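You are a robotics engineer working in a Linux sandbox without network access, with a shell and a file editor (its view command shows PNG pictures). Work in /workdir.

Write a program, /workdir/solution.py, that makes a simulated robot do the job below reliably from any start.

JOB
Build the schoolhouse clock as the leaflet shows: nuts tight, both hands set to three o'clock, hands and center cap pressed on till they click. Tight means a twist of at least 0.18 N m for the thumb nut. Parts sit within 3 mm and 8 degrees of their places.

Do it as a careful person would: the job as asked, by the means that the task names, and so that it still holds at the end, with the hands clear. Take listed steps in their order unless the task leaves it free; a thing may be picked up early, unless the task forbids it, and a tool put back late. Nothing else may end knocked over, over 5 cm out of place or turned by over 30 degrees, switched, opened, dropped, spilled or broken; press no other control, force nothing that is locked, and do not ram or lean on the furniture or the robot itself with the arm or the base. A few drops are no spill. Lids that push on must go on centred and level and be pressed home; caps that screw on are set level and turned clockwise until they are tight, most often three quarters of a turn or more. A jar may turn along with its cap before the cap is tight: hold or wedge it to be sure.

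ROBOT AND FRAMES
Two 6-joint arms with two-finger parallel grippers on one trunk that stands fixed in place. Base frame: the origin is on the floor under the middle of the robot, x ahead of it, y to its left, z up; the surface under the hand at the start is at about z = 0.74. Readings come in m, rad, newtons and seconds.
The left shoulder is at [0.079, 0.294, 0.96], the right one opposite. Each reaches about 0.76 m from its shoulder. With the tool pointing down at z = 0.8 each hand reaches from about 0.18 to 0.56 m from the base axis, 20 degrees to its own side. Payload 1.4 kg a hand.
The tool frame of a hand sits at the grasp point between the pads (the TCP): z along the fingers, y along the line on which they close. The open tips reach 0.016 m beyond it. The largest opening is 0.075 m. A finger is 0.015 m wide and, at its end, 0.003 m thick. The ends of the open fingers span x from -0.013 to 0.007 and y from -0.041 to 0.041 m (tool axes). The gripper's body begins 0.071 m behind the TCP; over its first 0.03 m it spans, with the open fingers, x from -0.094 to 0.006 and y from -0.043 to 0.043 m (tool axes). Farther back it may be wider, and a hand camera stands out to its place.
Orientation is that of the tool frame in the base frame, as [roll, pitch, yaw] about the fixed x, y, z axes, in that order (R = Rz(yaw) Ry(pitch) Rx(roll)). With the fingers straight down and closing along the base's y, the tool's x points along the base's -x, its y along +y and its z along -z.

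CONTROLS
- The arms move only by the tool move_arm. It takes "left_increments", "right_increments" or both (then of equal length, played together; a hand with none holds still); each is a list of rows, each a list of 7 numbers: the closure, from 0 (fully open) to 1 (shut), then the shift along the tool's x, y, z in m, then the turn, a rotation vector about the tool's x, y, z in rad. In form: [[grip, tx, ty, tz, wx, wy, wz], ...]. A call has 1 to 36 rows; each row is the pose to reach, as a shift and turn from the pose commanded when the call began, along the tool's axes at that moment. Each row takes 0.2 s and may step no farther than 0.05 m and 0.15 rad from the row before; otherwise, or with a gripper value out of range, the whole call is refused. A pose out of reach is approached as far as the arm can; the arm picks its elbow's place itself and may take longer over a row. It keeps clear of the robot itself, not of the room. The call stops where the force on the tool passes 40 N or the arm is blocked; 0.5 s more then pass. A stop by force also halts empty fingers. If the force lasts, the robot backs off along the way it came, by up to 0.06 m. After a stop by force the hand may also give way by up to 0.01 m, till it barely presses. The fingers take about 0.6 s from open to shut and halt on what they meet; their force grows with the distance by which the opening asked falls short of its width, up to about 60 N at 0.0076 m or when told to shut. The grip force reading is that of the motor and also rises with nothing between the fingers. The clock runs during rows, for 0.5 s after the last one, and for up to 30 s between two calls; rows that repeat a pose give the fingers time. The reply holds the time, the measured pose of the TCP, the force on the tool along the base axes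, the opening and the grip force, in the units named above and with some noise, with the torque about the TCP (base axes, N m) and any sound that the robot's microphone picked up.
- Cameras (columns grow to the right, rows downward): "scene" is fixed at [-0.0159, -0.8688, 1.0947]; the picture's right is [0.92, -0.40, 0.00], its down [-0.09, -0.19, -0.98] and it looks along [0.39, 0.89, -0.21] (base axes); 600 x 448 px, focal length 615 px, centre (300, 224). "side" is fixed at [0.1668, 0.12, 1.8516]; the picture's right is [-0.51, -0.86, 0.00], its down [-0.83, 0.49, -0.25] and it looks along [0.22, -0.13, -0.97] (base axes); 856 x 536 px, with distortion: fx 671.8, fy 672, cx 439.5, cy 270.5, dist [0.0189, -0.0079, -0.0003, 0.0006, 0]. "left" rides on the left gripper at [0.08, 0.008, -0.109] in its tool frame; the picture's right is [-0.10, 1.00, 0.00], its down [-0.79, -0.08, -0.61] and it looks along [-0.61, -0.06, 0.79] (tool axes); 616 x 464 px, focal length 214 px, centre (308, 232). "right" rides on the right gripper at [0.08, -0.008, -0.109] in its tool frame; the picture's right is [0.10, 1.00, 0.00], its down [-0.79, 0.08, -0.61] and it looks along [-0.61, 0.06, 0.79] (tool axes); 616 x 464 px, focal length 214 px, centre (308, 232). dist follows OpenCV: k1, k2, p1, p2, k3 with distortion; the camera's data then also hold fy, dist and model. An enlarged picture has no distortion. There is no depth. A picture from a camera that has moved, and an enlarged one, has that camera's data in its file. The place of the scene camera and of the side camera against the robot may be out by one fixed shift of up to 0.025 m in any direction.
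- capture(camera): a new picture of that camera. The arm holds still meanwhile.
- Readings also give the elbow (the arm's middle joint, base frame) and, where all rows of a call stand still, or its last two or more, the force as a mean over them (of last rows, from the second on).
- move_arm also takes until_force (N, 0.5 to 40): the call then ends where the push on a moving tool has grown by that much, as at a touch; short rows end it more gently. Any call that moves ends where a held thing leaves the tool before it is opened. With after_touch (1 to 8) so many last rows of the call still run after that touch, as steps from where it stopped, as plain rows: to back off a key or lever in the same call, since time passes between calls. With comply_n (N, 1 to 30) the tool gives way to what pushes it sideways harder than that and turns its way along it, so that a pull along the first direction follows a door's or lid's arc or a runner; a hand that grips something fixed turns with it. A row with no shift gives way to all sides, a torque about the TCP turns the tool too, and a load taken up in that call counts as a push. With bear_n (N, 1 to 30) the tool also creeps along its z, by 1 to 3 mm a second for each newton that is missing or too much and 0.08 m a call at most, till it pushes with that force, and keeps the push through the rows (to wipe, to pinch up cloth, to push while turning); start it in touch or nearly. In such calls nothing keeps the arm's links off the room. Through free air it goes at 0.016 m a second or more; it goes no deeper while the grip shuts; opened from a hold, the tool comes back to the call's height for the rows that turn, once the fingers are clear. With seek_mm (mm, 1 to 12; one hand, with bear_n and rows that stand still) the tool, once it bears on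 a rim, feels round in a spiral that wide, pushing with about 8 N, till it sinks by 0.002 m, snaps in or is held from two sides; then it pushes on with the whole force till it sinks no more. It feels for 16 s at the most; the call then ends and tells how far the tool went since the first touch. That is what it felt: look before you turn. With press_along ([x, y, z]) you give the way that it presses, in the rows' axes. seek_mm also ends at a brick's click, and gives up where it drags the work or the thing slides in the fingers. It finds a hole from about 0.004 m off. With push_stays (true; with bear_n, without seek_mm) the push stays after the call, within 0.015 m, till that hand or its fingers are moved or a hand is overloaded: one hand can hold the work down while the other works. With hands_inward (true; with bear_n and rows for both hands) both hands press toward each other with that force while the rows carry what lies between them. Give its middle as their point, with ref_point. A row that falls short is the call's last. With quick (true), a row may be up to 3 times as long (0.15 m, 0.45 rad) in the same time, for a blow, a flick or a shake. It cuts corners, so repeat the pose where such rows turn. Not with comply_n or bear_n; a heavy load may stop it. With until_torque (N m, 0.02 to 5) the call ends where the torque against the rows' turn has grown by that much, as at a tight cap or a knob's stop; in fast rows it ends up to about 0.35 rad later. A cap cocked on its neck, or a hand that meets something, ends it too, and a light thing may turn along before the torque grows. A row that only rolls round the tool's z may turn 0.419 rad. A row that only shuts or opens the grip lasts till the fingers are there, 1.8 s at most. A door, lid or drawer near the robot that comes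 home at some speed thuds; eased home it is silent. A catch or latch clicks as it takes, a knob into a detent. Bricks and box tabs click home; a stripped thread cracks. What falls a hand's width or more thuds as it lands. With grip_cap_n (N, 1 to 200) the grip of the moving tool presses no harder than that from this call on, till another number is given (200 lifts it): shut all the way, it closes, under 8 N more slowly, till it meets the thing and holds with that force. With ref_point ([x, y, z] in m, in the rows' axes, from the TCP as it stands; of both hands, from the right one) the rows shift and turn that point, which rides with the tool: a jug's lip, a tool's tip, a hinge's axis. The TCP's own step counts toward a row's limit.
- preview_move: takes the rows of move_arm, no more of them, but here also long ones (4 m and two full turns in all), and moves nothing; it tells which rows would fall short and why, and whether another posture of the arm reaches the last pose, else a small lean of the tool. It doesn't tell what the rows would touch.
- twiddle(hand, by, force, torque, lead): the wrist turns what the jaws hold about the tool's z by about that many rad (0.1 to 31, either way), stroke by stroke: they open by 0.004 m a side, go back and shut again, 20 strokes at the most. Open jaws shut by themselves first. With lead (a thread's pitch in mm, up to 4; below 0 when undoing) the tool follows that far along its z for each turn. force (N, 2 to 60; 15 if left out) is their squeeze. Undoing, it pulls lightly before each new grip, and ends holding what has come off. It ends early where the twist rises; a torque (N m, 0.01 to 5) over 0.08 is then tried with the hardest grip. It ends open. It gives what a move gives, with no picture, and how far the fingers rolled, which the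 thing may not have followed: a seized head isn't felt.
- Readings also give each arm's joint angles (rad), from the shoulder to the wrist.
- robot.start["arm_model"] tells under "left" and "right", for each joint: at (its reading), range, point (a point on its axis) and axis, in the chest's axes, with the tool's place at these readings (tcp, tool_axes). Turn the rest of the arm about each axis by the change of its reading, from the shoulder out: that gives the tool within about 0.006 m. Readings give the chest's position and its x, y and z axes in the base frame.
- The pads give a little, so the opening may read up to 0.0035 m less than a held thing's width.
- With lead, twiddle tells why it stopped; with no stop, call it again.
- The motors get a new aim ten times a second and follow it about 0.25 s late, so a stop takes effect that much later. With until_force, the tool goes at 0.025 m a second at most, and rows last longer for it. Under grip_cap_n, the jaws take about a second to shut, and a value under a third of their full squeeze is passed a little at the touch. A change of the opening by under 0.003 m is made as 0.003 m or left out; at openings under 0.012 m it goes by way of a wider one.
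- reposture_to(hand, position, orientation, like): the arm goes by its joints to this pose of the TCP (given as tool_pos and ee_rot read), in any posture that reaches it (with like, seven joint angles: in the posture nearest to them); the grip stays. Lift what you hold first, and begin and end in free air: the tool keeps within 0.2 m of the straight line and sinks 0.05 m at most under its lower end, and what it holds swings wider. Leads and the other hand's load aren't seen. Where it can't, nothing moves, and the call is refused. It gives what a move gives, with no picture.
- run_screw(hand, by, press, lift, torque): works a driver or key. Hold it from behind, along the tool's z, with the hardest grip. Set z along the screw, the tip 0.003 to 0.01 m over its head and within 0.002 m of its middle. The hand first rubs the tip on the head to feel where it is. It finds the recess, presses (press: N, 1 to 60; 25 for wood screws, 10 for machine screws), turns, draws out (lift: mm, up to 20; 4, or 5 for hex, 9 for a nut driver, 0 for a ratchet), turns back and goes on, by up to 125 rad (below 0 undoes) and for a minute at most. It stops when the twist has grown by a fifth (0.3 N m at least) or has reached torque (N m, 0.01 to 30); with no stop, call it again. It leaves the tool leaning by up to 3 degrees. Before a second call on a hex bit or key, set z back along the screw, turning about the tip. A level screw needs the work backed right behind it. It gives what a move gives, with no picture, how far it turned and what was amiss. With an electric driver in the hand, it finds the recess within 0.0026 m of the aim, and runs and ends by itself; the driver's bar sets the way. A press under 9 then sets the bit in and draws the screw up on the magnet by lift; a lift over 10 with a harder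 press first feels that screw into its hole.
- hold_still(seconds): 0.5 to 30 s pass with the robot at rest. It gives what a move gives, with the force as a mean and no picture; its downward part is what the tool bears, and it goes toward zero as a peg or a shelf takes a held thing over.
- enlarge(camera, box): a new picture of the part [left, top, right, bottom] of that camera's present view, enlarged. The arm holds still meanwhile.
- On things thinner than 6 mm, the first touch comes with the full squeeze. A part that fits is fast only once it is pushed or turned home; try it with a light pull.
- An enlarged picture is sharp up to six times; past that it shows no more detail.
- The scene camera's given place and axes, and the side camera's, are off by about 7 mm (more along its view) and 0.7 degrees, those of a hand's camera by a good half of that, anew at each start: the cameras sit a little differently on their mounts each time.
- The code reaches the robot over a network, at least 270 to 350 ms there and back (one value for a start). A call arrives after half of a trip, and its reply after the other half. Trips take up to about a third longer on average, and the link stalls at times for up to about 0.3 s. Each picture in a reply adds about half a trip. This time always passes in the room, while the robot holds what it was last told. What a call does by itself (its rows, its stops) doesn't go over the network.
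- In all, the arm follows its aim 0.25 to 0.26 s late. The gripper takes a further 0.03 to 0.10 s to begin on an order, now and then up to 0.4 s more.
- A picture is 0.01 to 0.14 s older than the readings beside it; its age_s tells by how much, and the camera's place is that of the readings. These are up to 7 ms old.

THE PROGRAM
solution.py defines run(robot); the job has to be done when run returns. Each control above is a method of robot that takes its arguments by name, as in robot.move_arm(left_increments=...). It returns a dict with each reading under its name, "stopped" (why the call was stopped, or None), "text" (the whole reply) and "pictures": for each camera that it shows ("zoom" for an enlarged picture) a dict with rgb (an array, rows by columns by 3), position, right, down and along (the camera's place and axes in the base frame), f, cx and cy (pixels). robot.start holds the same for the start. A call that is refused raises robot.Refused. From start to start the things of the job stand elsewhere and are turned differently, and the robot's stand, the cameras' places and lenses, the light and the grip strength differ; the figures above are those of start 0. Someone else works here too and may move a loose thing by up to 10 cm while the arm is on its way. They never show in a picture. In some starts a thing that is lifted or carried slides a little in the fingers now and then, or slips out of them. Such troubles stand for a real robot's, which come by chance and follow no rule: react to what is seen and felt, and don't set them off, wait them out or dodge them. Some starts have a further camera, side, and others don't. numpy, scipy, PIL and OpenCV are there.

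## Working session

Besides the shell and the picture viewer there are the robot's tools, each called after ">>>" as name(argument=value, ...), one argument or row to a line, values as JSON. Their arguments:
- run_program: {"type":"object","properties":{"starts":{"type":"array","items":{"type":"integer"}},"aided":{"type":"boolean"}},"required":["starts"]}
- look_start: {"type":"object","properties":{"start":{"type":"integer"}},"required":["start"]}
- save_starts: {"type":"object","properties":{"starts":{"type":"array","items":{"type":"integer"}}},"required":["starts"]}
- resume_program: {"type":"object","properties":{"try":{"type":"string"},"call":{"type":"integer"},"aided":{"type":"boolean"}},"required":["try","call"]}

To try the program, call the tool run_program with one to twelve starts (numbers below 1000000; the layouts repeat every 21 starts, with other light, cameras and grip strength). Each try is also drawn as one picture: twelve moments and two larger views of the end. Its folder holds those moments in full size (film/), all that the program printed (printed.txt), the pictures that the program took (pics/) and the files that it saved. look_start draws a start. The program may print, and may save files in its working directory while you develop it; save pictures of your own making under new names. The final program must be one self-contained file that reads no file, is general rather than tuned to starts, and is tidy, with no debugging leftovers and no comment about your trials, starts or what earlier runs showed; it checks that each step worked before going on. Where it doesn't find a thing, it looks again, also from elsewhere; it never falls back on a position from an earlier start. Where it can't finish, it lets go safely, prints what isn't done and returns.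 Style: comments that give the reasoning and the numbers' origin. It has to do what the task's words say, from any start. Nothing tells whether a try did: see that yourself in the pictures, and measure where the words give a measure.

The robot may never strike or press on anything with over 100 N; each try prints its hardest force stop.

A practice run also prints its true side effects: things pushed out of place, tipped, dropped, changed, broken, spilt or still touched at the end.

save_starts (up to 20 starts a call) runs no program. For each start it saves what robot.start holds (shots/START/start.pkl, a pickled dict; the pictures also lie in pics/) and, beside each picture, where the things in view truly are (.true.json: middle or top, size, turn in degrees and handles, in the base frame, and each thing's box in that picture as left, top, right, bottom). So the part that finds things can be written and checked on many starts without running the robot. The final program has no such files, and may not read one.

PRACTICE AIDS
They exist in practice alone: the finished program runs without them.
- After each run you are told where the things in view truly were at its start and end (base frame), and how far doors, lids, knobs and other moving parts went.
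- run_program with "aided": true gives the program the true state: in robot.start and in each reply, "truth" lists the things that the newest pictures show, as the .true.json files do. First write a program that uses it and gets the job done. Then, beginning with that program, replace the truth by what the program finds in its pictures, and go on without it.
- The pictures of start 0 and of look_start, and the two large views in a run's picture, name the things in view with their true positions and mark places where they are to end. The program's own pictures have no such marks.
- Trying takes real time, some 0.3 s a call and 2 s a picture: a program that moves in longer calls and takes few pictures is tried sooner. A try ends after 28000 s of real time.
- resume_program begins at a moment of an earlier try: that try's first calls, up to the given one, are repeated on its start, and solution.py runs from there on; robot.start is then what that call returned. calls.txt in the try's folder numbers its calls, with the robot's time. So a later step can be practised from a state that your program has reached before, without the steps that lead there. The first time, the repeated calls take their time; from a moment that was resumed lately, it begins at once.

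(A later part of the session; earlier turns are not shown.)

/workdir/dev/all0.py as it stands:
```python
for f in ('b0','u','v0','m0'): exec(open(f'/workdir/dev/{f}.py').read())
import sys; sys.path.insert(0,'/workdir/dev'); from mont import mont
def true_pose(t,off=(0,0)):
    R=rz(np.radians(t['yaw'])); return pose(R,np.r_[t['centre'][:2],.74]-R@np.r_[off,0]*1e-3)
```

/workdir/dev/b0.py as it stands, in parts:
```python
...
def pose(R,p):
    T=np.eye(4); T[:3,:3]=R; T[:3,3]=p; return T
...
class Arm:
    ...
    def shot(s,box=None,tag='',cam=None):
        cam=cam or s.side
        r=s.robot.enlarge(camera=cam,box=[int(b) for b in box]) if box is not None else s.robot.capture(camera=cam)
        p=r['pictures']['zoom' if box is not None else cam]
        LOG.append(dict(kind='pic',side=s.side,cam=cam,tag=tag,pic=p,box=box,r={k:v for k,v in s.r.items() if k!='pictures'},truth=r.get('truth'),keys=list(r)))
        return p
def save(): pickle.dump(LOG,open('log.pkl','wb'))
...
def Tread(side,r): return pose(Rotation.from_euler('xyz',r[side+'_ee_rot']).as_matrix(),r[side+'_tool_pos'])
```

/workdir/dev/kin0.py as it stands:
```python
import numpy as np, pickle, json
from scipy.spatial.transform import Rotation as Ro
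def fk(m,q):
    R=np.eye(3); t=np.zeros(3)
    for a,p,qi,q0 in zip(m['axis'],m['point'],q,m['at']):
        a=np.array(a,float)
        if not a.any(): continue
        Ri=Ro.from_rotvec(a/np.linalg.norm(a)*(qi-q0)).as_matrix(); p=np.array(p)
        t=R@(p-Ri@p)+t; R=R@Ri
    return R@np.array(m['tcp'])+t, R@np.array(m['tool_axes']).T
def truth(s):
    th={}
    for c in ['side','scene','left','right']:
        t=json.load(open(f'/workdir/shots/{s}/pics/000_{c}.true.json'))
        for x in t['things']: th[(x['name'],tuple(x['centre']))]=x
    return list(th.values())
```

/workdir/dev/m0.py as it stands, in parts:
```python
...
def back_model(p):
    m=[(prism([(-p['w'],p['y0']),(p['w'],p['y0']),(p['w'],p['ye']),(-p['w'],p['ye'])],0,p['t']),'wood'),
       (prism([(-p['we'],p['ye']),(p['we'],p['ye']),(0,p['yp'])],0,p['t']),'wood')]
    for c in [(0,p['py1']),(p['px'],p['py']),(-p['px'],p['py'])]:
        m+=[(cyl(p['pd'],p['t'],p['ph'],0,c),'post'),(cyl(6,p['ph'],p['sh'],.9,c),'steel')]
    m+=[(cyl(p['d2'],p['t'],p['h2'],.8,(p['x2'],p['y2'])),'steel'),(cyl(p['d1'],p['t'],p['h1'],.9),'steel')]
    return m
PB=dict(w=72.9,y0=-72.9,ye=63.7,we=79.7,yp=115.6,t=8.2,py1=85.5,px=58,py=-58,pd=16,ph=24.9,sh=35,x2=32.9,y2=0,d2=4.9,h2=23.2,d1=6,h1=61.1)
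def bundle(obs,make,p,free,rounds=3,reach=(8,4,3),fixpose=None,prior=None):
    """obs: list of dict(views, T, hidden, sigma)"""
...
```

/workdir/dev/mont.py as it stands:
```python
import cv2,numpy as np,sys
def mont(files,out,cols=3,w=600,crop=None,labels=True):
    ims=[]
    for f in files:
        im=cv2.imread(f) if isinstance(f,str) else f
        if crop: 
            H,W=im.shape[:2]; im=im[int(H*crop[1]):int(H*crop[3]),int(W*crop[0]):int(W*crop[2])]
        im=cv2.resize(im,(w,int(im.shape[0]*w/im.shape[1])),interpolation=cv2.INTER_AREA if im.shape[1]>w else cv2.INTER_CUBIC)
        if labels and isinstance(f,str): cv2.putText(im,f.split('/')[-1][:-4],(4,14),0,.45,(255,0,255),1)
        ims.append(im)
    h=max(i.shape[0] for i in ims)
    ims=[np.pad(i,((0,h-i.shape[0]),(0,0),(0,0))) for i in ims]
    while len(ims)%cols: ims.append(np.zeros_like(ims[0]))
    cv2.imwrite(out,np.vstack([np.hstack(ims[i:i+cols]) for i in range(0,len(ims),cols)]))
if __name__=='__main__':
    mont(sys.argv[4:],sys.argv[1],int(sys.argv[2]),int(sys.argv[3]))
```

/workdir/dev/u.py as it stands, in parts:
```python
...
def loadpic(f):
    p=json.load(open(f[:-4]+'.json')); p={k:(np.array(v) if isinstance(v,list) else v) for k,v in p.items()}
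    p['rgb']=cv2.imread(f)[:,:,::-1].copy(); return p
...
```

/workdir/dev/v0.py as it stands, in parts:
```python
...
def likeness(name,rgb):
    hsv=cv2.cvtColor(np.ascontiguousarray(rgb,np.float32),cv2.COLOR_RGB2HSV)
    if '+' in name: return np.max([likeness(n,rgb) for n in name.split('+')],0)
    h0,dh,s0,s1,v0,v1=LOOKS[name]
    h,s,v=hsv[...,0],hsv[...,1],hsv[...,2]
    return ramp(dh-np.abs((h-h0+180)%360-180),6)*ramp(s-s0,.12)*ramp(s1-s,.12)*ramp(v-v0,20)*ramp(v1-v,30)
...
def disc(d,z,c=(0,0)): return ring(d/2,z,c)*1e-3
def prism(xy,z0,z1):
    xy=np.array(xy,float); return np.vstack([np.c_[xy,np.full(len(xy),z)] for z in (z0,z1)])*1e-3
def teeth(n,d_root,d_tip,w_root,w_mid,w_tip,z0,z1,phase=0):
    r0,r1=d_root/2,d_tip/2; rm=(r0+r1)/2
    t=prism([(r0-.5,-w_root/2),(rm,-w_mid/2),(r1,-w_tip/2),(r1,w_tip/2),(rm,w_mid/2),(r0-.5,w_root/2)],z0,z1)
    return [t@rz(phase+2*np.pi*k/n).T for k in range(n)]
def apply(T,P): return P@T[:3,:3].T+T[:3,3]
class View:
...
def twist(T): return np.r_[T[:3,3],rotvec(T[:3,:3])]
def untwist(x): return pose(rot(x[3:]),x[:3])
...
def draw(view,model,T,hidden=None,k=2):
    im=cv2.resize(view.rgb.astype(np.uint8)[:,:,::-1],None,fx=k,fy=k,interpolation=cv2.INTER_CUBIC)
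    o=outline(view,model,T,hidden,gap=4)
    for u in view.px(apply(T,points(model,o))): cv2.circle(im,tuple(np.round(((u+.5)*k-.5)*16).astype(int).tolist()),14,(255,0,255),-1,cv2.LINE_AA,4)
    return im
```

```bash
cd /workdir; ls runs; cat runs/00[67]*/out.txt | sort -s -k1,1
```

```text
003_start5
004_start5
005_start9
006_start0
006_start10
0 [-2 -9 -1  1 -4  0] [ 1  1 -7 -1 -3  1] [-2.4  0.5 -1.4]
0 [ -7 -16   9  -5   1   7] [-1 -4 -3  0 -1  0] [-0.7  1.1 -2. ]
0 [ -2  24 -32  16  -6   8] [ -2   7 -12   2  -2   0] [-1.8  1.8 -0.1]
0 [  8  16 -15   7  -7  -1] [ 1  6 -9  5 -2 -1] [-1.3  0.1 -0.5]
0 [  0 -20  -1   1  -9  -6] [-1 -7  4 -1 -2 -1] [-0.1  1.  -1.6]
0 [ -2 -18   4  -4   8   8] [  0 -12  13 -10   1  -1] [ 0.1 -0.3 -2.1]
0 [  6 -12   5  -6 -10  -8] [ 1 -6 -1 -2 -2 -1] [-1.  -1.  -2.7]
0 [  3   1 -31  16   4  -6] [-1 -3  2 -4 -1  0] [-0.8  0.  -0.5]
0 [ 190  341 -334   97 -100   97] [ 188  350 -347  108  -99  100] [-69.4 -22.6  19.2]
0 [ 289  411 -665  314 -162 -180] [ 296  409 -662  311 -166 -175] [-114.3  -27.8    0.6]
0 [ 280  405 -537  228 -155 -151] [ 278  391 -527  222 -151 -154] [-109.3  -25.1   -0.2]
0 [ 290  364 -359   81 -139  -93] [ 284  370 -353   76 -137 -102] [-90.  -20.3   0.1]
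0 [  3 -15  -6   5  -7  -9] [ 3 -4  2 -2 -4 -1] [ 0.5 -0.4 -1.1]
0 [  4  17 -11   9   1 -10] [ 1 -5 -5  3 -1 -2] [-0.3 -0.7 -3.5]
0 [ 2  9  4 -3 10 -3] [-2 -5  4 -4  3 -1] [-0.3 -0.1 -1.1]
0 [ -6 -12  10 -11   1  -1] [-1 -6  4 -4 -1 -2] [-0.4  0.4 -1.3]
1 [ -4  19 -15   7  10   7] [ 3 -4  1  0  3 -1] [-1.2 -1.2 -1.3]
1 [ -6  -2 -13   6   3   7] [-3  2 -3  0  0 -1] [-0.2  1.   0.1]
1 [  1  18 -17   1   4  -3] [-2  1 -6  6  4  1] [-0.4  0.2 -0.9]
1 [ -4 -16   5  -3  -5   1] [ 0 -1 -5 -2  1  3] [-1.7  1.3 -1.9]
1 [  5   4   3 -11  -8  -4] [ 0 -4  1  0 -2 -1] [-0.4  0.2 -1.5]
1 [ -5  23 -26  11   7  11] [ 0 -2  1  2 -2 -2] [ 0.5  0.5 -0.6]
1 [ 6  9  7  6  4 -8] [ 0 -6  4 -5  1  0] [-0.4 -0.7 -1.5]
1 [ -3  -7   6 -12  -7   0] [-2  3 -6  1 -1  2] [-1.8  0.2 -0.5]
1 [-255  330 -431  152  146  475] [-256  331 -433  154  147  476] [ 15.6 116.9  23.4]
1 [ 303  350 -397  117 -157  -42] [ 306  340 -388  111 -159  -50] [-90.7  -3.1  -0.9]
1 [ 285  298 -431  168 -186 -129] [ 276  307 -443  185 -183 -126] [-99.6 -22.9   3.6]
1 [ 354  215 -354  151 -235 -187] [ 358  227 -361  158 -234 -181] [-109.7  -15.7  -11.8]
1 [ 4 12  3 -4 -6  5] [ 1 -2  1 -4 -3 -4] [-0.5 -0.5 -0.6]
1 [-4 10 -3  1  6  2] [-2 -4  3 -2  2  2] [-0.5  0.6 -1.3]
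1 [  5 -12  -2   1  -1   9] [-1 -2 -1  0 -1 -1] [-0.7 -0.  -1.1]
1 [ -5 -12  -1   1   7   4] [-1 -4 -5  1  2 -1] [-1.1 -0.8 -3.3]
2 [ 5  0 -6  9 -8 -2] [ 0  1  1 -6 -2  3] [-1.3  0.5  0.6]
2 [ -9  37 -46  26   1  11] [ 0  4 -1 -3 -1  0] [-0.6  0.3  1.4]
2 [ -8 -10  -2   4  13   9] [-7  2 -5  7  2  8] [ 0.5  2.  -0.4]
2 [ -4 -11   8  -1  10   4] [ 2  0 -2  3  2  0] [-0.7 -0.6 -0.6]
2 [ -2  17 -15   8   5   6] [-3 -3  3 -3  4  2] [-0.6  0.9 -0.8]
2 [  3  24 -18   4  -2  -7] [-2  2 -2  3  1  2] [-0.4  0.8  0. ]
2 [ -5 -10   3  -5   8  14] [ 1  4 -6  1 -2 -1] [-0.8 -1.1  0. ]
2 [  4  24 -27  12   4  -5] [ -1   4 -19  11   2   0] [-1.1 -1.  -2.9]
2 [ 287  473 -720  323 -152  -26] [ 287  473 -719  322 -152  -26] [-121.5  -30.     9. ]
2 [ 284  397 -602  278 -159  -24] [ 287  385 -591  268 -160  -30] [-110.2  -22.1    5.1]
2 [ 397  269 -295  -42 -217 -272] [ 400  280 -306  -39 -224 -272] [-94.5 -14.4  -3.4]
2 [ 378  132 -242   40 -203 -174] [ 378  132 -242   40 -203 -174] [-99.1 -14.   -9.2]
2 [-6 13 -9  5 11 12] [-1  2 -5  0  3 -2] [-1.2 -0.8 -0.7]
2 [ -4 -13   3   8   6  -6] [ 0 -3 -1 -2  1 -3] [-0.6 -0.7 -1.2]
2 [ -1 -14   4  -4   4   3] [ 0 -2  0 -5  0  2] [-1.3 -0.5 -0.9]
2 [ 0 -8  2 -3 -2 -1] [-1  0 -1 -1  0  1] [-0.7 -0.1 -0.3]
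```

```bash
cd /workdir; python3 - <<'E'
exec(open('dev/all0.py').read())
for run in ('006_start0','006_start10'):
    L=pickle.load(open(f'runs/{run}/log.pkl','rb'))
    seen=0
    for e in L:
        if e['kind']=='move':
            T=Tread(e['side'],e['r']); d=np.linalg.norm(T[:3,3]-e['cmd'][:3,3])
            ex=[l for l in e['r']['text'].split('\n') if not l.startswith(('left','right','time','chest'))]
            if ex or (d>.02 and not seen): print(run,e['side'],e['cmd'][:3,3],T[:3,3],e['r']['stopped'],ex,e['r']['left_tool_pos']); seen=1
    from collections import Counter
    print(Counter(e['thing']['name'] for e in L if 'thing' in e))
E
```

```text
Counter({'thumb nut': 20, 'minute gear': 15, 'double gear': 11, 'long minute hand': 11, 'center cap': 9, 'short hour hand': 4, 'hour gear': 1, 'clock dial': 1})
006_start10 left [ 0.3111 -0.0795  0.9051] [0.3267 0.0375 0.9285] None [] [0.3267, 0.0375, 0.9285]
Counter({'thumb nut': 32, 'double gear': 2, 'long minute hand': 1, 'minute gear': 1, 'short hour hand': 1, 'center cap': 1})
```

```bash
cd /workdir; cat >> dev/m0.py <<'E'
def mk_minute(p):
    return [(t,'yellow') for t in teeth(int(p['n']),p['dr'],p['dt'],p['wr'],p['wm'],p['wt'],0,p['h'])]+[(cyl(p['dr'],0,p['h']),'yellow'),(cyl(p['d1'],p['h'],p['h1'],p['c1']),'yellow'),(cyl(p['d2'],p['h1'],p['h2'],p['c2']),'yellow')]
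def mk_hour(p):
    return [(t,'blue') for t in teeth(int(p['n']),p['dr'],p['dt'],p['wr'],p['wm'],p['wt'],0,p['h'])]+[(cyl(p['dr'],0,p['h']),'blue'),(cyl(p['d1'],p['h'],p['h1'],p['c1']),'blue'),(cyl(p['d2'],p['h1'],p['h2'],p['c2']),'blue')]
def mk_double(p):
    return [(t,'green') for t in teeth(int(p['n']),p['dr'],p['dt'],p['wr'],p['wm'],p['wt'],0,p['h'])]+[(cyl(p['dr'],0,p['h']),'green'),(cyl(p['d1'],p['h'],p['h1'],0),'green')]
def mk_nut(p): return [(cyl(p['d'],0,p['h'],p['c'],ch0=p['c']),'dark')]
def mk_cap(p): return [(cyl(p['d'],0,p['h'],p['c']),'yellow')]
E
python3 - <<'E'
exec(open('dev/all0.py').read())
p,Ts=pickle.load(open('tmp/back.pkl','rb'))
Tb=true_pose(dict(centre=[.496,-.114],yaw=-135),(0,20.5)); Tc=Ts[0]@inv(Tb)
rows=[]
for f,c,z,r,col in (('014',(.345,-.042),6,12,'yellow'),('015',(.435,-.241),6,30,'green'),('015',(.435,-.241),15,12,'green'),('016',(.418,.053),6,30,'blue'),('018',(.453,-.372),10,15,'dark')):
    v=View(loadpic(f'runs/004_start5/pics/{f}_zoom.png'))
    g=np.linspace(-r,r,400)*1e-3; X,Y=np.meshgrid(g,-g); P=np.stack([X+c[0],Y+c[1],0*X+.74+z*1e-3],-1)
    uv=v.px(apply(Tc,P)).astype(np.float32); rows.append(cv2.remap(v.rgb,uv[...,0],uv[...,1],cv2.INTER_CUBIC).clip(0,255).astype(np.uint8)[:,:,::-1].copy())
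L=pickle.load(open('runs/006_start0/log.pkl','rb'))
for nm in ('minute gear','double gear','thumb nut','center cap','short hour hand'):
    es=[e for e in L if 'thing' in e and e['thing']['name']==nm]
    e=min(es,key=lambda e:np.linalg.norm(e['pic']['position']-e['thing']['centre'])); rows.append(e['pic']['rgb'][:,76:540,::-1].copy())
mont(rows,'tmp/a.png',5,380)
E
```

```text
(no output)
```

View /workdir/tmp/a.png

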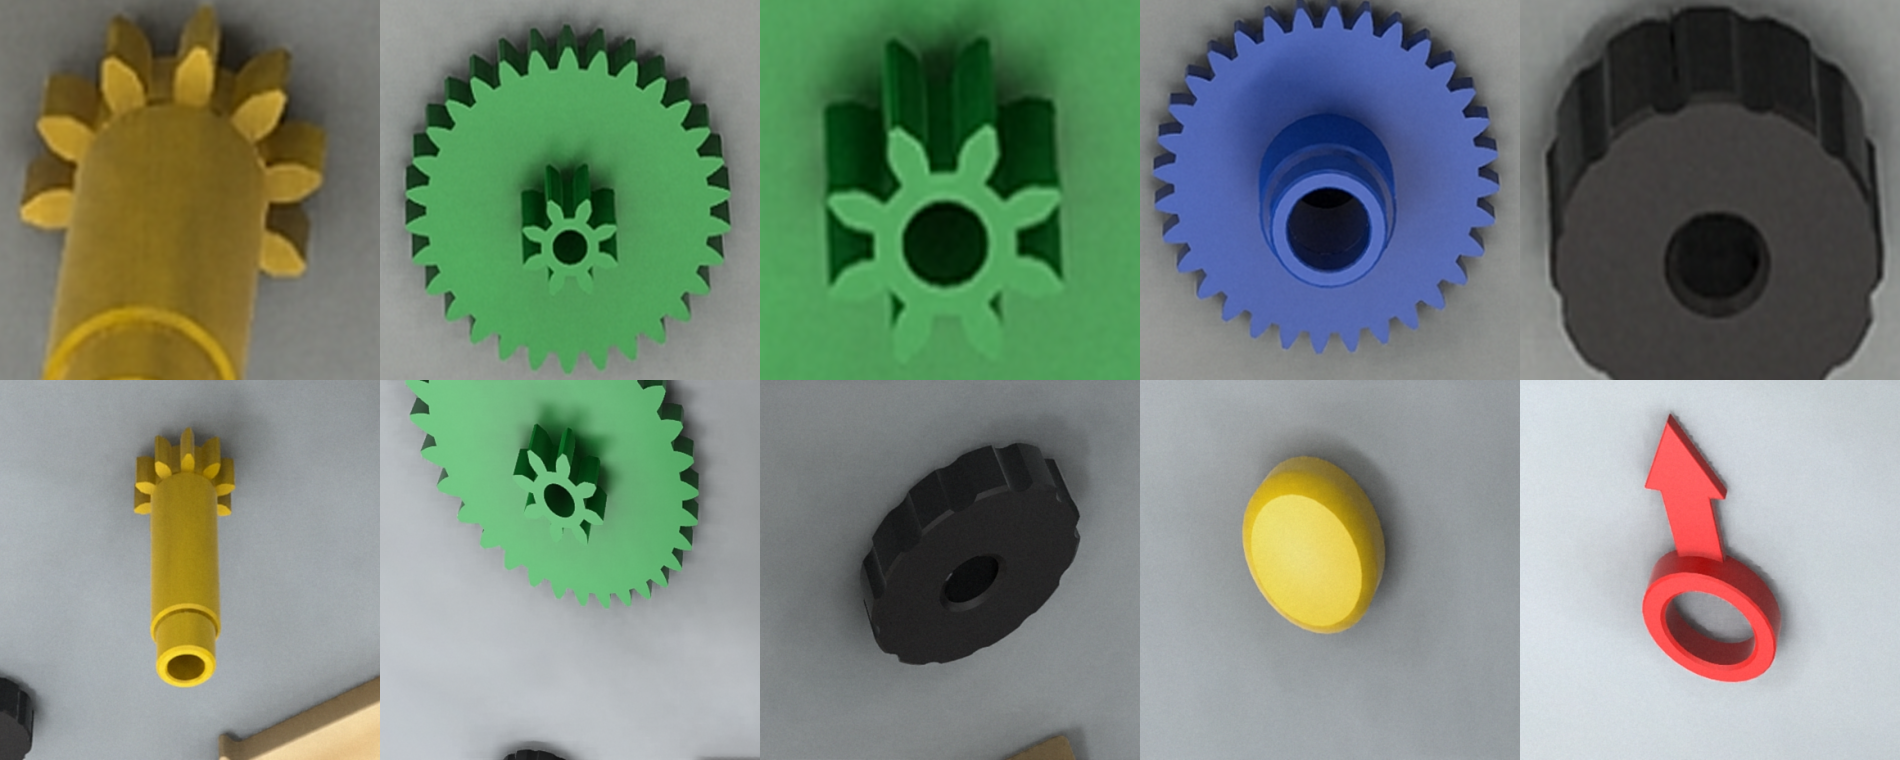

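```bash
cd /workdir; cat >> dev/m0.py <<'E'
def mk_hand(p,col):
    return [(prism([(p['d']/2-2,-p['w0']/2),(p['xa'],-p['w1']/2),(p['xa'],p['w1']/2),(p['d']/2-2,p['w0']/2)],p['z0'],p['z1']),col),
      (prism([(p['xa'],-p['wa']/2),(p['xt'],0),(p['xa'],p['wa']/2)],p['z0'],p['z1']),col),(cyl(p['d'],0,p['h'],p['c']),col)]
def mk_short(p): return mk_hand(p,'red')
def mk_long(p): return mk_hand(p,'blue')
def mk_dial(p):
    t=p['t']
    m=[(prism([(-p['w'],p['y0']),(p['w'],p['y0']),(p['w'],p['ye']),(-p['w'],p['ye'])],t-.01,t),'red'),
       (prism([(-p['we'],p['ye']),(p['we'],p['ye']),(0,p['yp'])],t-.01,t),'roof'),(disc(p['dy'],t),'yellow'),(disc(p['dw'],t),'white')]
    for c in [(0,p['py1']),(p['px'],p['py']),(-p['px'],p['py'])]: m.append((disc(p['dh'],t,c),'any'))
    return m+[(cyl(p['dr'],t,p['hr'],.4),'any'),(disc(p['di'],p['hr']),'skip')]
E
cat > dev/fitparts.py <<'E'
exec(open('dev/all0.py').read())
m=back_model(PB); obs={}; backobs=[]
def hidmask(v,k=7): return cv2.dilate((likeness('dark',v.rgb)>.5).astype(np.uint8),np.ones((k,k)))
for run in ('006_start0','006_start10'):
    L=pickle.load(open(f'runs/{run}/log.pkl','rb')); tb=[t for t in L[-1]['truth'] if t['name']=='clock back'][0]; Tb=true_pose(tb,(0,20.5))
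    for e in L:
        if e['kind']!='pic': continue
        v=View(e['pic'])
        if e['tag'].startswith('full'): T,q,H=fit([v],m,inv(v.T)@Tb,[.05]*3+[.2]*3,(24,16,8,4),[hidmask(v,5)]); vf=v
        if e['tag'].startswith('back'):
            T,q,H=fit([v],m,T,[.05]*3+[.2]*3,(8,4,3),[hidmask(v)]); 
            if q>.6: backobs.append(dict(views=[v],T=T,sigma=[.05]*3+[.2]*3,hidden=[hidmask(v)],e=e,run=run,Tb=Tb))
        if e['tag'].startswith('part') and q>.6: obs.setdefault(e['thing']['name'],[]).append((v,T@inv(Tb),e['thing']))
p,Ts=pickle.load(open('tmp/back.pkl','rb')); Tb=true_pose(dict(centre=[.496,-.114],yaw=-135),(0,20.5))
from kin0 import truth
tr=truth(5)[:11]
names={'014':1,'015':2,'016':3,'017':4,'018':5,'019':6,'020':7,'021':8,'022':9,'023':10}
for f,i in names.items(): obs.setdefault(tr[i]['name'],[]).append((View(loadpic(f'runs/004_start5/pics/{f}_zoom.png')),Ts[0]@inv(Tb),tr[i]))
for i in range(1,11): obs.setdefault(tr[i]['name'],[]).append((View(loadpic(f'runs/004_start5/pics/{i+1:03d}_zoom.png')),Ts[1]@inv(Tb),tr[i]))
pickle.dump((obs,backobs),open('tmp/obs.pkl','wb'))
E
python3 dev/fitparts.py; cat > dev/fitparts2.py <<'E'
exec(open('dev/all0.py').read())
obs,backobs=pickle.load(open('tmp/obs.pkl','rb'))
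def hidmask(v,k=7): return cv2.dilate((likeness('dark',v.rgb)>.5).astype(np.uint8),np.ones((k,k)))
p=bundle(backobs,back_model,PB,[k for k in PB if k not in('px',)],4)
SPEC={'minute gear':(mk_minute,dict(n=10,dr=12,dt=18.8,wr=2,wm=2.2,wt=.6,h=6,d1=12,h1=38,c1=.5,d2=10.4,h2=46,c2=.5),10,(0,0)),
'double gear':(mk_double,dict(n=30,dr=44,dt=51,wr=3,wm=2.2,wt=.8,h=6,d1=12,h1=15),30,(0,0)),
'hour gear':(mk_hour,dict(n=32,dr=47,dt=54,wr=3,wm=2.2,wt=.8,h=6,d1=21,h1=21,c1=.5,d2=18,h2=30,c2=.5),32,(0,0)),
'thumb nut':(mk_nut,dict(d=26,h=10,c=.8),1,(0,0)),'center cap':(mk_cap,dict(d=17,h=11,c=1.5),1,(0,0)),
'short hour hand':(mk_short,dict(d=27,h=8,c=.5,w0=8,w1=8,xa=26,wa=14,xt=38.5,z0=0,z1=2.5),1,(12.5,0)),
'long minute hand':(mk_long,dict(d=20,h=8,c=.5,w0=5.5,w1=5.5,xa=44,wa=11,xt=57,z0=0,z1=2.5),1,(0,23.5)),
'clock dial':(mk_dial,dict(w=72.9,y0=-72.9,ye=63.7,we=79.7,yp=114,t=4,py1=85.5,px=58,py=-58,dh=7,dy=134,dw=128,dr=46,hr=12,di=34),1,(0,19.5))}
ims=[]; res={}
for nm,(mk,p,n,off) in SPEC.items():
    O=[]; model=mk(p)
    for v,Tc,t in obs[nm]:
        T0=Tc@true_pose(t,off)
        if nm=='long minute hand': T0=T0@pose(rz(np.pi/2),0)
        S=[.003,.003,.0002 if v.f<2000 else .001,.002,.002,.2]; hid=None if 'nut' in nm else [hidmask(v)*0]
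        best=max((fit([v],model,T0@pose(rz(2*np.pi/n*k/3),0),S,(24,12,6,4),hid) for k in (range(3) if n>1 else [0])),key=lambda x:x[1])
        if best[1]>.25: O.append(dict(views=[v],T=best[0],T0=T0,sigma=[.003,.003,S[2],.002,.002,3],hidden=hid))
    print(nm,len(O),len(obs[nm]))
    p=bundle(O,mk,p,[k for k in p if k not in('n','z0','px') and not(nm=='double gear' and k in('d1','h1'))],6); res[nm]=p
    for o in (O[0],O[-1]): ims.append(draw(o['views'][0],mk(p),o['T']))
mont(ims,'tmp/a.png',4,480)
E
python3 dev/fitparts2.py
```

```text
mad 0.141 q [0.81 0.87 0.74 0.89 0.79 0.75 0.73 0.75 0.85 0.76 0.76 0.83 0.81 0.83 0.82 0.87 0.83 0.89 0.83 0.89 0.81 0.83 0.84 0.79 0.77 0.85 0.7  0.78 0.68 0.81 0.87 0.78 0.81
 0.86 0.81 0.9  0.75 0.75 0.79 0.76 0.77 0.83 0.79 0.91 0.87]
w=72.83(0.01) y0=-72.91(0.02) ye=64.11(0.04) we=78.93(0.05) yp=115.44(0.04) t=8.19(0.03) py1=85.43(0.03) py=-57.99(0.02) pd=16.05(0.01) ph=24.71(0.03) sh=35.11(0.04) x2=32.55(0.02) y2=-0.03(0.03) d2=4.92(0.04) h2=23.65(0.05) d1=5.97(0.02) h1=61.75(0.06)
minute gear 18 18
mad 0.251 q [0.98 0.89 0.94 0.76 0.97 0.95 0.89 0.97 0.72 0.97 0.98 0.96 0.98 0.97 0.94 0.89 0.99 0.92]
dr=12.33(0.04) dt=19.00(0.01) wr=2.25(0.06) wm=2.43(0.02) wt=0.68(0.02) h=6.73(0.02) d1=12.01(0.02) h1=38.29(0.05) c1=-0.04(0.02) d2=9.89(0.05) h2=46.34(0.02) c2=-0.12(0.03)
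double gear 12 15
mad 0.14 q [0.93 0.74 0.82 0.88 0.93 0.85 0.79 0.91 0.97 0.76 0.94 0.97]
dr=45.04(0.02) dt=51.60(0.01) wr=3.71(0.02) wm=2.46(0.01) wt=0.83(0.01) h=6.12(0.02)
hour gear 3 3
mad 0.128 q [0.94 0.77 0.94]
dr=48.24(0.05) dt=54.80(0.03) wr=3.76(0.08) wm=2.45(0.03) wt=0.85(0.03) h=6.10(0.04) d1=21.22(0.65) h1=22.18(0.17) c1=-0.03(0.38) d2=18.25(0.08) h2=30.87(0.10) c2=0.55(0.14)
thumb nut 38 56
mad 0.278 q [0.85 0.65 0.87 0.59 0.68 0.61 0.78 0.6  0.45 0.74 0.4  0.65 0.32 0.39 0.44 0.4  0.3  0.35 0.42 0.38 0.43 0.37 0.31 0.32 0.29 0.43 0.37 0.42 0.35 0.37 0.44 0.31 0.8
 0.65 0.7  0.78 1.   0.93]
d=26.35(0.01) h=10.26(0.08) c=0.52(0.04)
center cap 12 12
mad 0.145 q [0.65 0.91 0.89 0.91 0.93 0.88 0.83 0.88 0.8  0.9  0.93 0.91]
d=17.23(0.01) h=10.50(0.07) c=2.00(0.08)
short hour hand 7 7
mad 0.169 q [0.99 0.9  0.93 0.94 0.95 0.98 0.98]
d=27.24(0.02) h=8.40(0.08) c=0.60(0.09) w0=9.12(0.04) w1=9.14(0.04) xa=26.57(0.02) wa=15.08(0.04) xt=39.65(0.03) z1=2.65(0.03)
long minute hand 13 13
mad 0.152 q [0.99 0.97 0.97 0.94 0.95 0.9  0.98 0.99 0.99 0.98 0.79 0.4  0.99]
d=20.14(0.02) h=8.41(0.09) c=0.46(0.10) w0=6.35(0.02) w1=6.32(0.02) xa=44.94(0.02) wa=12.35(0.03) xt=57.91(0.03) z1=2.77(0.02)
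clock dial 3 3
mad 0.35 q [0.64 0.58 0.69]
w=73.41(0.05) y0=-73.33(0.06) ye=62.74(0.05) we=81.98(0.11) yp=115.95(0.09) t=3.89(0.20) py1=85.36(0.10) py=-57.99(0.08) dh=7.05(0.08) dy=130.00(0.10) dw=125.56(0.09) dr=46.96(0.14) hr=9.88(0.22) di=34.00(5.00)
```

View /workdir/tmp/a.png

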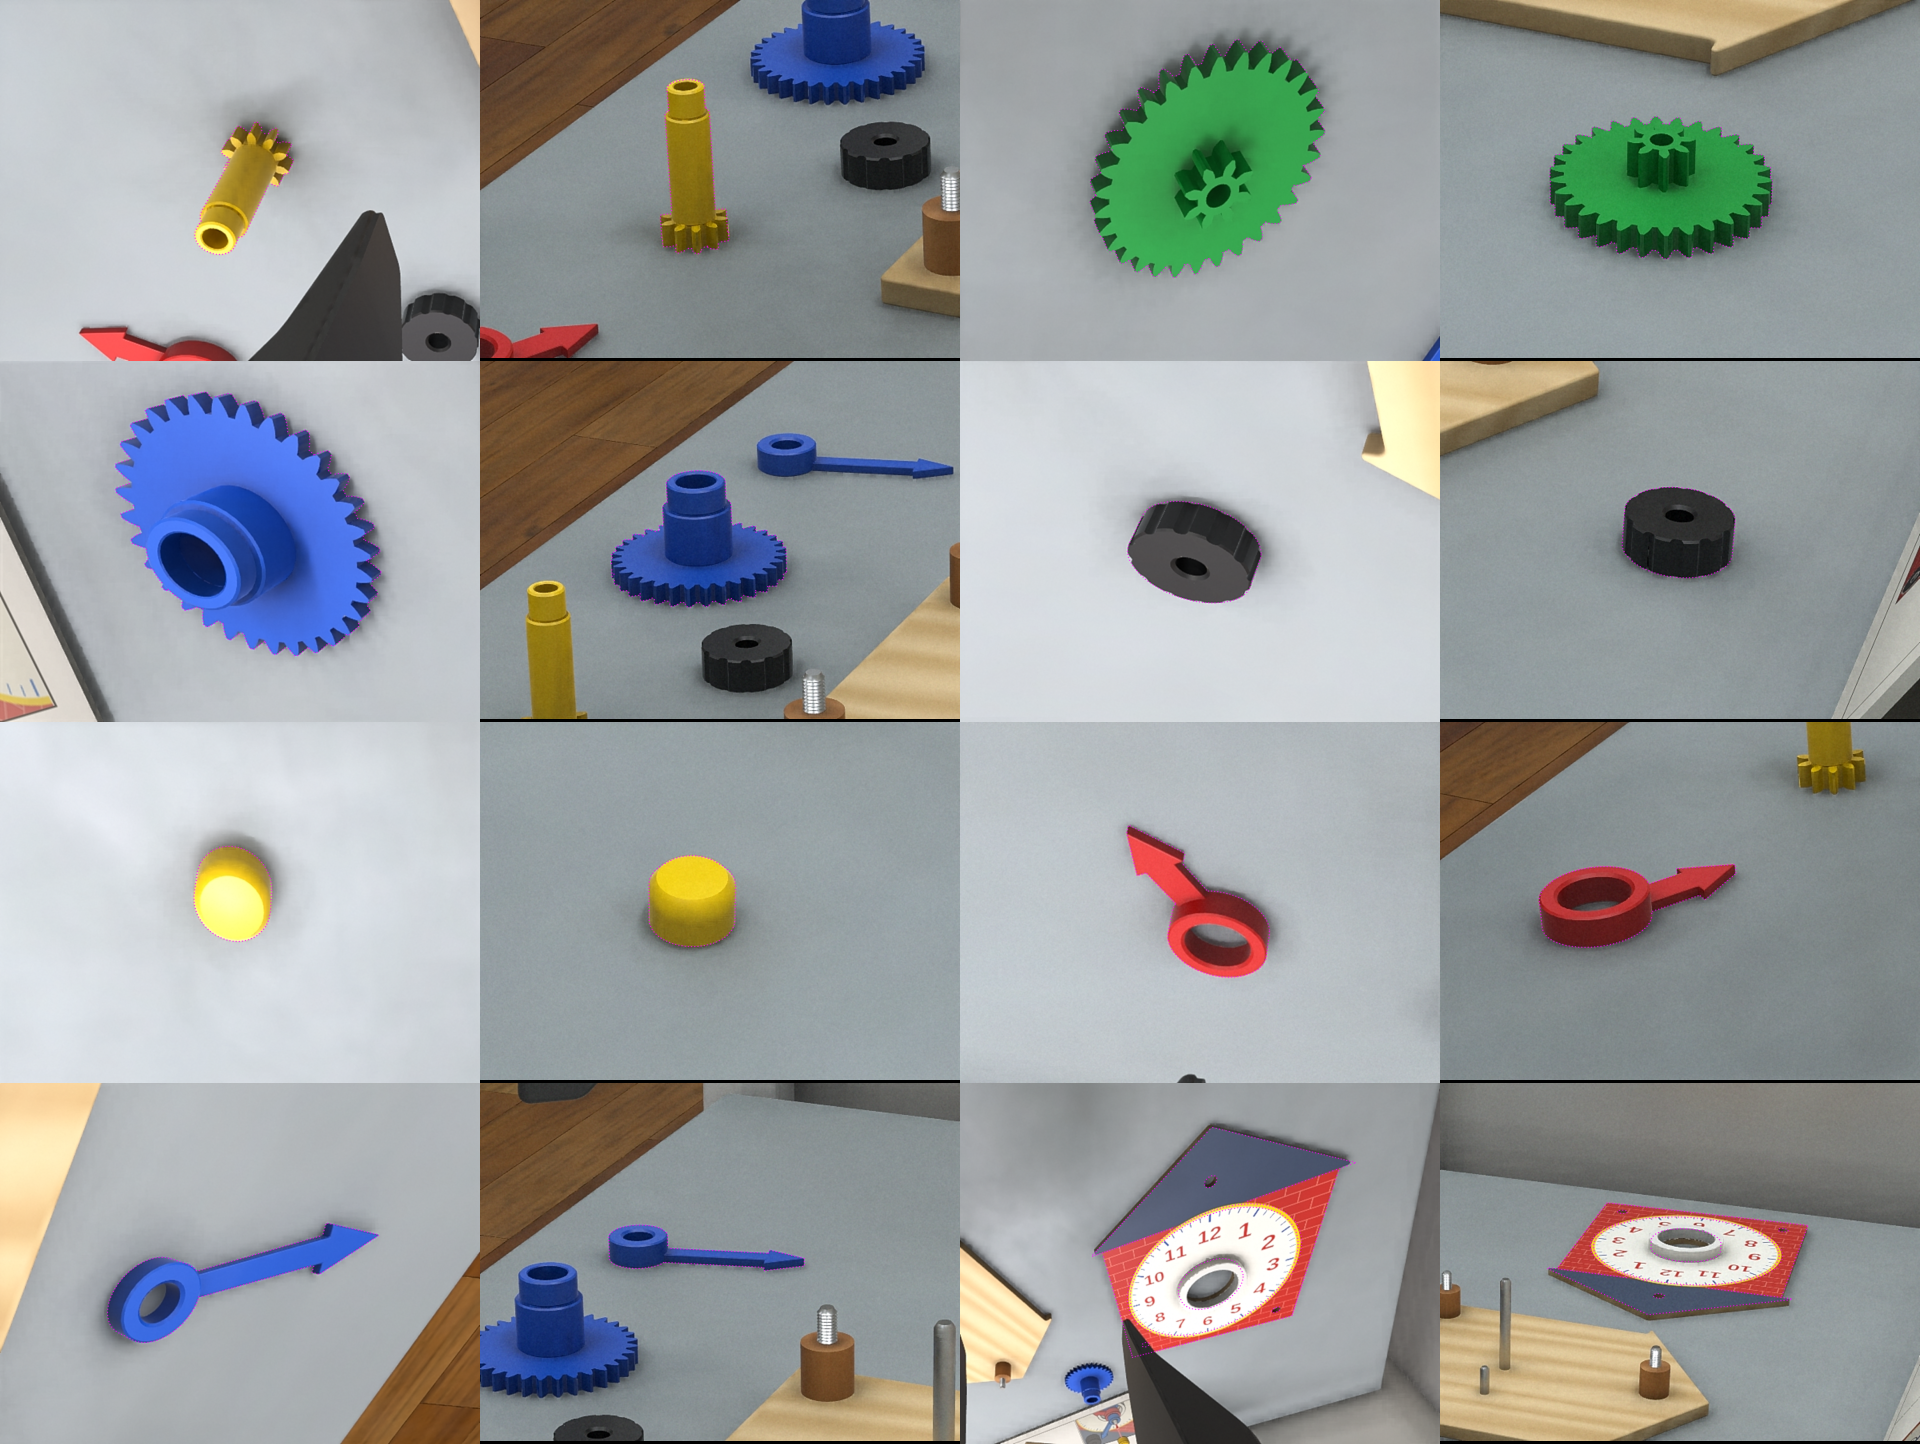

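```bash
cd /workdir; cat > dev/calib0.py <<'E'
exec(open('dev/all0.py').read())
np.set_printoptions(precision=2,suppress=True)
obs,backobs=pickle.load(open('tmp/obs.pkl','rb'))
P=dict(w=72.83,y0=-72.91,ye=64.11,we=78.93,yp=115.44,t=8.19,py1=85.43,px=58,py=-58,pd=16.05,ph=24.71,sh=35.11,x2=32.55,y2=0,d2=4.92,h2=23.65,d1=5.97,h1=61.75)
P={k:v*57.5/58 for k,v in P.items()}; m=back_model(P)
D={}
for o in backobs:
    v=o['views'][0]; T,q,H=fit([v],m,o['T'],o['sigma'],(4,3,3),o['hidden'])
    D.setdefault((o['run'],o['e']['side']),[]).append((v.T,T,o['e']['r'],o['Tb']))
pickle.dump(D,open('tmp/cal.pkl','wb'))
for (run,side),d in D.items():
    X=[inv(Tread(side,r))@Tv for Tv,T,r,Tb in d]; X0=X[0]
    print(run,side,len(d),'mount',X0[:3,3]*1e3,'spread',np.std([twist(inv(X0)@x) for x in X],0)*1e3)
    print('  raw err',np.std([twist(inv(Tb)@Tv@T) for Tv,T,r,Tb in d],0)*1e3,np.mean([twist(inv(Tb)@Tv@T) for Tv,T,r,Tb in d],0)*1e3)
    Q=[ik(side,Tv@inv(X0)) for Tv,T,r,Tb in d]
    def grav(q):
        a=q[1]; b=a+q[2]-np.pi/2; c=b+q[3]-np.pi/2
        W=fk(side,q); rad=np.array([np.cos(q[0]),np.sin(q[0]),0]); com=(W@[-.04,0,-.12,1])[:3]-[.06,.3*(1 if side=='left' else -1),.96]
        xc=com@rad; x2=.02; x3=x2+L1*np.sin(a); x4=x3+(ry(b)@[.245,0,.06])[0]
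        return np.array([0,(xc-x2)*1.2+(x4-x2)*.8+(x3-x2)*1.2,(xc-x3)*1.2+(x4-x3)*.8,(xc-x4)*1.2,1.2*np.cross(com,[0,0,-1])@(rz(q[0])@ry(c)@[1,0,0]),0])
    for name,sig in (('off',[50]*6+[0]*6),('off+grav',[50]*6+[0,50,50,200,200,0])):
        def res(x):
            r=[]
            for q,(Tv,T,_,Tb) in zip(Q,d):
                E=twist(inv(Tb@untwist([x[18],x[19],0,0,0,x[20]]))@fk(side,q+x[:6]+x[6:12]*grav(q))@X0@untwist(x[12:18])@T)
                r.append(E/np.array([.3,.3,.3,2,2,2])*1e3)
            return np.r_[np.concatenate(r),x/(np.array(sig+[4]*3+[7]*3+[.5,.5,6])*1e-3+1e-7)]
        s=least_squares(res,np.zeros(21)); E=s.fun[:6*len(d)].reshape(-1,6)*[.3,.3,.3,2,2,2]
        print('  ',name,E.std(0),s.x[:12]*1e3,s.x[12:]*1e3)
E
python3 dev/calib0.py
```

```text
006_start0 left 11 mount [  79.35    8.59 -110.03] spread [0.3  0.27 0.4  1.26 1.48 0.84]
  raw err [ 2.84  1.77  3.87 12.73  8.13  4.81] [  9.51   0.67   0.5   -1.19 -42.16 -28.45]
   off [0.46 0.4  0.49 2.43 1.93 1.21] [-7.68  6.75 -3.3  17.7  44.7  38.81  0.   -0.   -0.    0.    0.    0.  ] [ 0.   -1.18 -4.42  2.55  1.44  0.1  -1.3  -3.02  7.74]
   off+grav [0.52 0.34 0.39 1.8  2.17 1.13] [ -8.56   5.73 -10.75  24.09  44.49  38.86  -0.    -0.58   2.14  98.46 142.77   0.  ] [ 0.17 -2.54 -2.76  1.67  1.88  0.36 -1.18 -2.72  6.87]
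006_start0 right 12 mount [  79.44   -8.45 -108.93] spread [0.24 0.37 0.24 0.75 1.12 0.61]
  raw err [1.5  1.1  2.33 3.17 3.65 7.85] [  3.41  -0.02   2.98   9.75 -22.67  -1.67]
   off [0.37 0.5  0.55 1.74 2.17 1.8 ] [ -6.93   7.82   6.09 -10.44  29.05   1.25   0.     0.     0.     0.     0.     0.  ] [-1.94 -0.22  3.42 -8.98  0.32  1.11 -0.9   0.85 -1.08]
   off+grav [0.35 0.46 0.54 1.04 2.13 1.7 ] [ -9.65 -10.44  21.37  -5.55  32.68   2.88  -0.     8.76 -26.84  95.17 246.37   0.  ] [-0.9  -2.59  6.09 -9.93 -2.16 -1.34 -0.54  0.49 -1.7 ]
006_start10 left 10 mount [  80.      8.39 -110.21] spread [0.11 0.27 0.32 0.74 0.68 0.72]
  raw err [3.1  6.09 4.91 7.59 8.69 1.83] [-21.95  -1.93   5.21 -33.27  56.47  19.6 ]
   off [0.82 0.66 0.69 3.05 2.36 2.69] [ 14.17   8.31  -7.04  46.85   9.35 -31.28  -0.    -0.    -0.     0.     0.     0.  ] [ 6.    1.31 -0.74 11.08  5.67  2.28  2.86  4.32  8.88]
   off+grav [0.85 0.72 0.47 2.38 3.28 2.38] [ 11.9   13.79  19.09  55.96  11.4  -28.16  -0.    -2.73 -77.74  59.78  51.87   0.  ] [ 6.49  0.06  0.72 11.18  4.62  1.16  2.22  3.44  9.67]
006_start10 right 12 mount [  79.4    -8.37 -108.76] spread [0.26 0.28 0.21 0.52 0.99 0.49]
  raw err [ 3.8   4.54  2.51  9.43 17.58  4.07] [  3.68  -8.19   5.88  -8.29 -25.27 -68.35]
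   off [0.51 0.46 0.44 3.93 2.37 3.21] [-5.1  13.77 -4.55  9.24  3.59 86.55  0.   -0.    0.    0.    0.    0.  ] [-2.08  3.03 -0.54 -1.25  4.48  2.29 -1.28  1.27 10.62]
   off+grav [0.55 0.39 0.4  3.53 1.97 3.17] [ -5.71   6.45  -3.29  14.65   6.42  86.41   0.     2.85 -11.38 100.71 208.85   0.  ] [-1.69  1.1   1.74 -1.85  1.84  0.07 -0.99  0.95 10.  ]
```

```bash
cd /workdir; cat > solution.py <<'E'
exec(open('/workdir/dev/all0.py').read())
def box(u,k,W=616,H=464):
    w,h=W/2/k,H/2/k; u=np.clip(u,[w,h],[W-w,H-h]); return [u[0]-w,u[1]-h,u[0]+w,u[1]+h]
def run(robot):
    A=Arm(robot,'right'); B=Arm(robot,'left'); B.to(pose(DOWN,[.25,.42,.98]))
    vs=View(robot.start['pictures']['scene'])
    for yaw,g in ((0,0),(0,.7),(1.2,.7),(-1.5,.7),(-.7,.7),(1.9,.4)):
        A.to(pose(rz(yaw)@DOWN,[.38,-.16,.83]),grip=g,hold=3)
        u=vs.px(apply(inv(vs.T),(A.T@[0,0,-.025,1])[:3]))
        A.shot(box(u,4,600,448),'scene',cam='scene')
    A.to(pose(DOWN,[.33,-.08,.8]),grip=.7,hold=3)
    A.shot(box([314,235],6),'tip')
    A.shot(box([314,280],3),'tip')
    A.shot(box([314,280],1.5),'tip')
    save()
E
```

```text
(no output)
```

>>> run_program(
  starts=[15],
)

```text
start 15: the program ran to its end; ended at 35 s after 17 calls; force stops 0; side effects: none; picture: runs/007_start15/film.png
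truly, at the start (base frame, m): clock back middle [0.478, 0.026, 0.77], turned -7.0 degrees; minute gear middle [0.509, -0.113, 0.763], turned -145.0 degrees; double gear middle [0.628, 0.06, 0.747], turned 83.0 degrees; hour gear middle [0.597, -0.127, 0.755], turned -23.0 degrees; clock dial middle [0.427, 0.242, 0.746], turned 96.0 degrees; thumb nut middle [0.421, -0.134, 0.745], turned 26.0 degrees; thumb nut middle [0.664, -0.181, 0.745], turned 94.0 degrees; thumb nut middle [0.341, 0.02, 0.745], turned 116.0 degrees; short hour hand middle [0.501, -0.193, 0.744], turned 48.0 degrees; long minute hand middle [0.334, -0.057, 0.744], turned 156.0 degrees; center cap middle [0.44, -0.236, 0.745], turned 84.0 degrees; blue bead middle [0.415, -0.316, 0.748], turned -90.0 degrees; yellow bead middle [0.481, -0.316, 0.748], turned -90.0 degrees; yellow bead middle [0.415, -0.382, 0.748], turned -90.0 degrees; blue bead middle [0.481, -0.382, 0.748], turned -90.0 degrees; red bead middle [0.547, -0.316, 0.748], turned -90.0 degrees
truly, at the end (base frame, m): clock back middle [0.478, 0.026, 0.77], turned -7.0 degrees; minute gear middle [0.509, -0.113, 0.763], turned -145.0 degrees; double gear middle [0.628, 0.06, 0.747], turned 83.0 degrees; hour gear middle [0.597, -0.127, 0.755], turned -23.0 degrees; clock dial middle [0.427, 0.242, 0.746], turned 96.0 degrees; thumb nut middle [0.421, -0.134, 0.745], turned 26.0 degrees; thumb nut middle [0.664, -0.181, 0.745], turned 94.0 degrees; thumb nut middle [0.341, 0.02, 0.745], turned 116.0 degrees; short hour hand middle [0.501, -0.193, 0.744], turned 48.0 degrees; long minute hand middle [0.334, -0.057, 0.744], turned 156.0 degrees; center cap middle [0.44, -0.236, 0.745], turned 84.0 degrees; blue bead middle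 [0.415, -0.316, 0.748], turned -90.0 degrees; yellow bead middle [0.481, -0.316, 0.748], turned -90.0 degrees; yellow bead middle [0.415, -0.382, 0.748], turned -90.0 degrees; red bead middle [0.547, -0.316, 0.748], turned -90.0 degrees; blue bead middle [0.481, -0.382, 0.748], turned -90.0 degrees
```

```bash
cd /workdir; python3 dev/mont.py tmp/a.png 3 600 runs/007_start15/pics/*zoom.png
```

```text
(no output)
```

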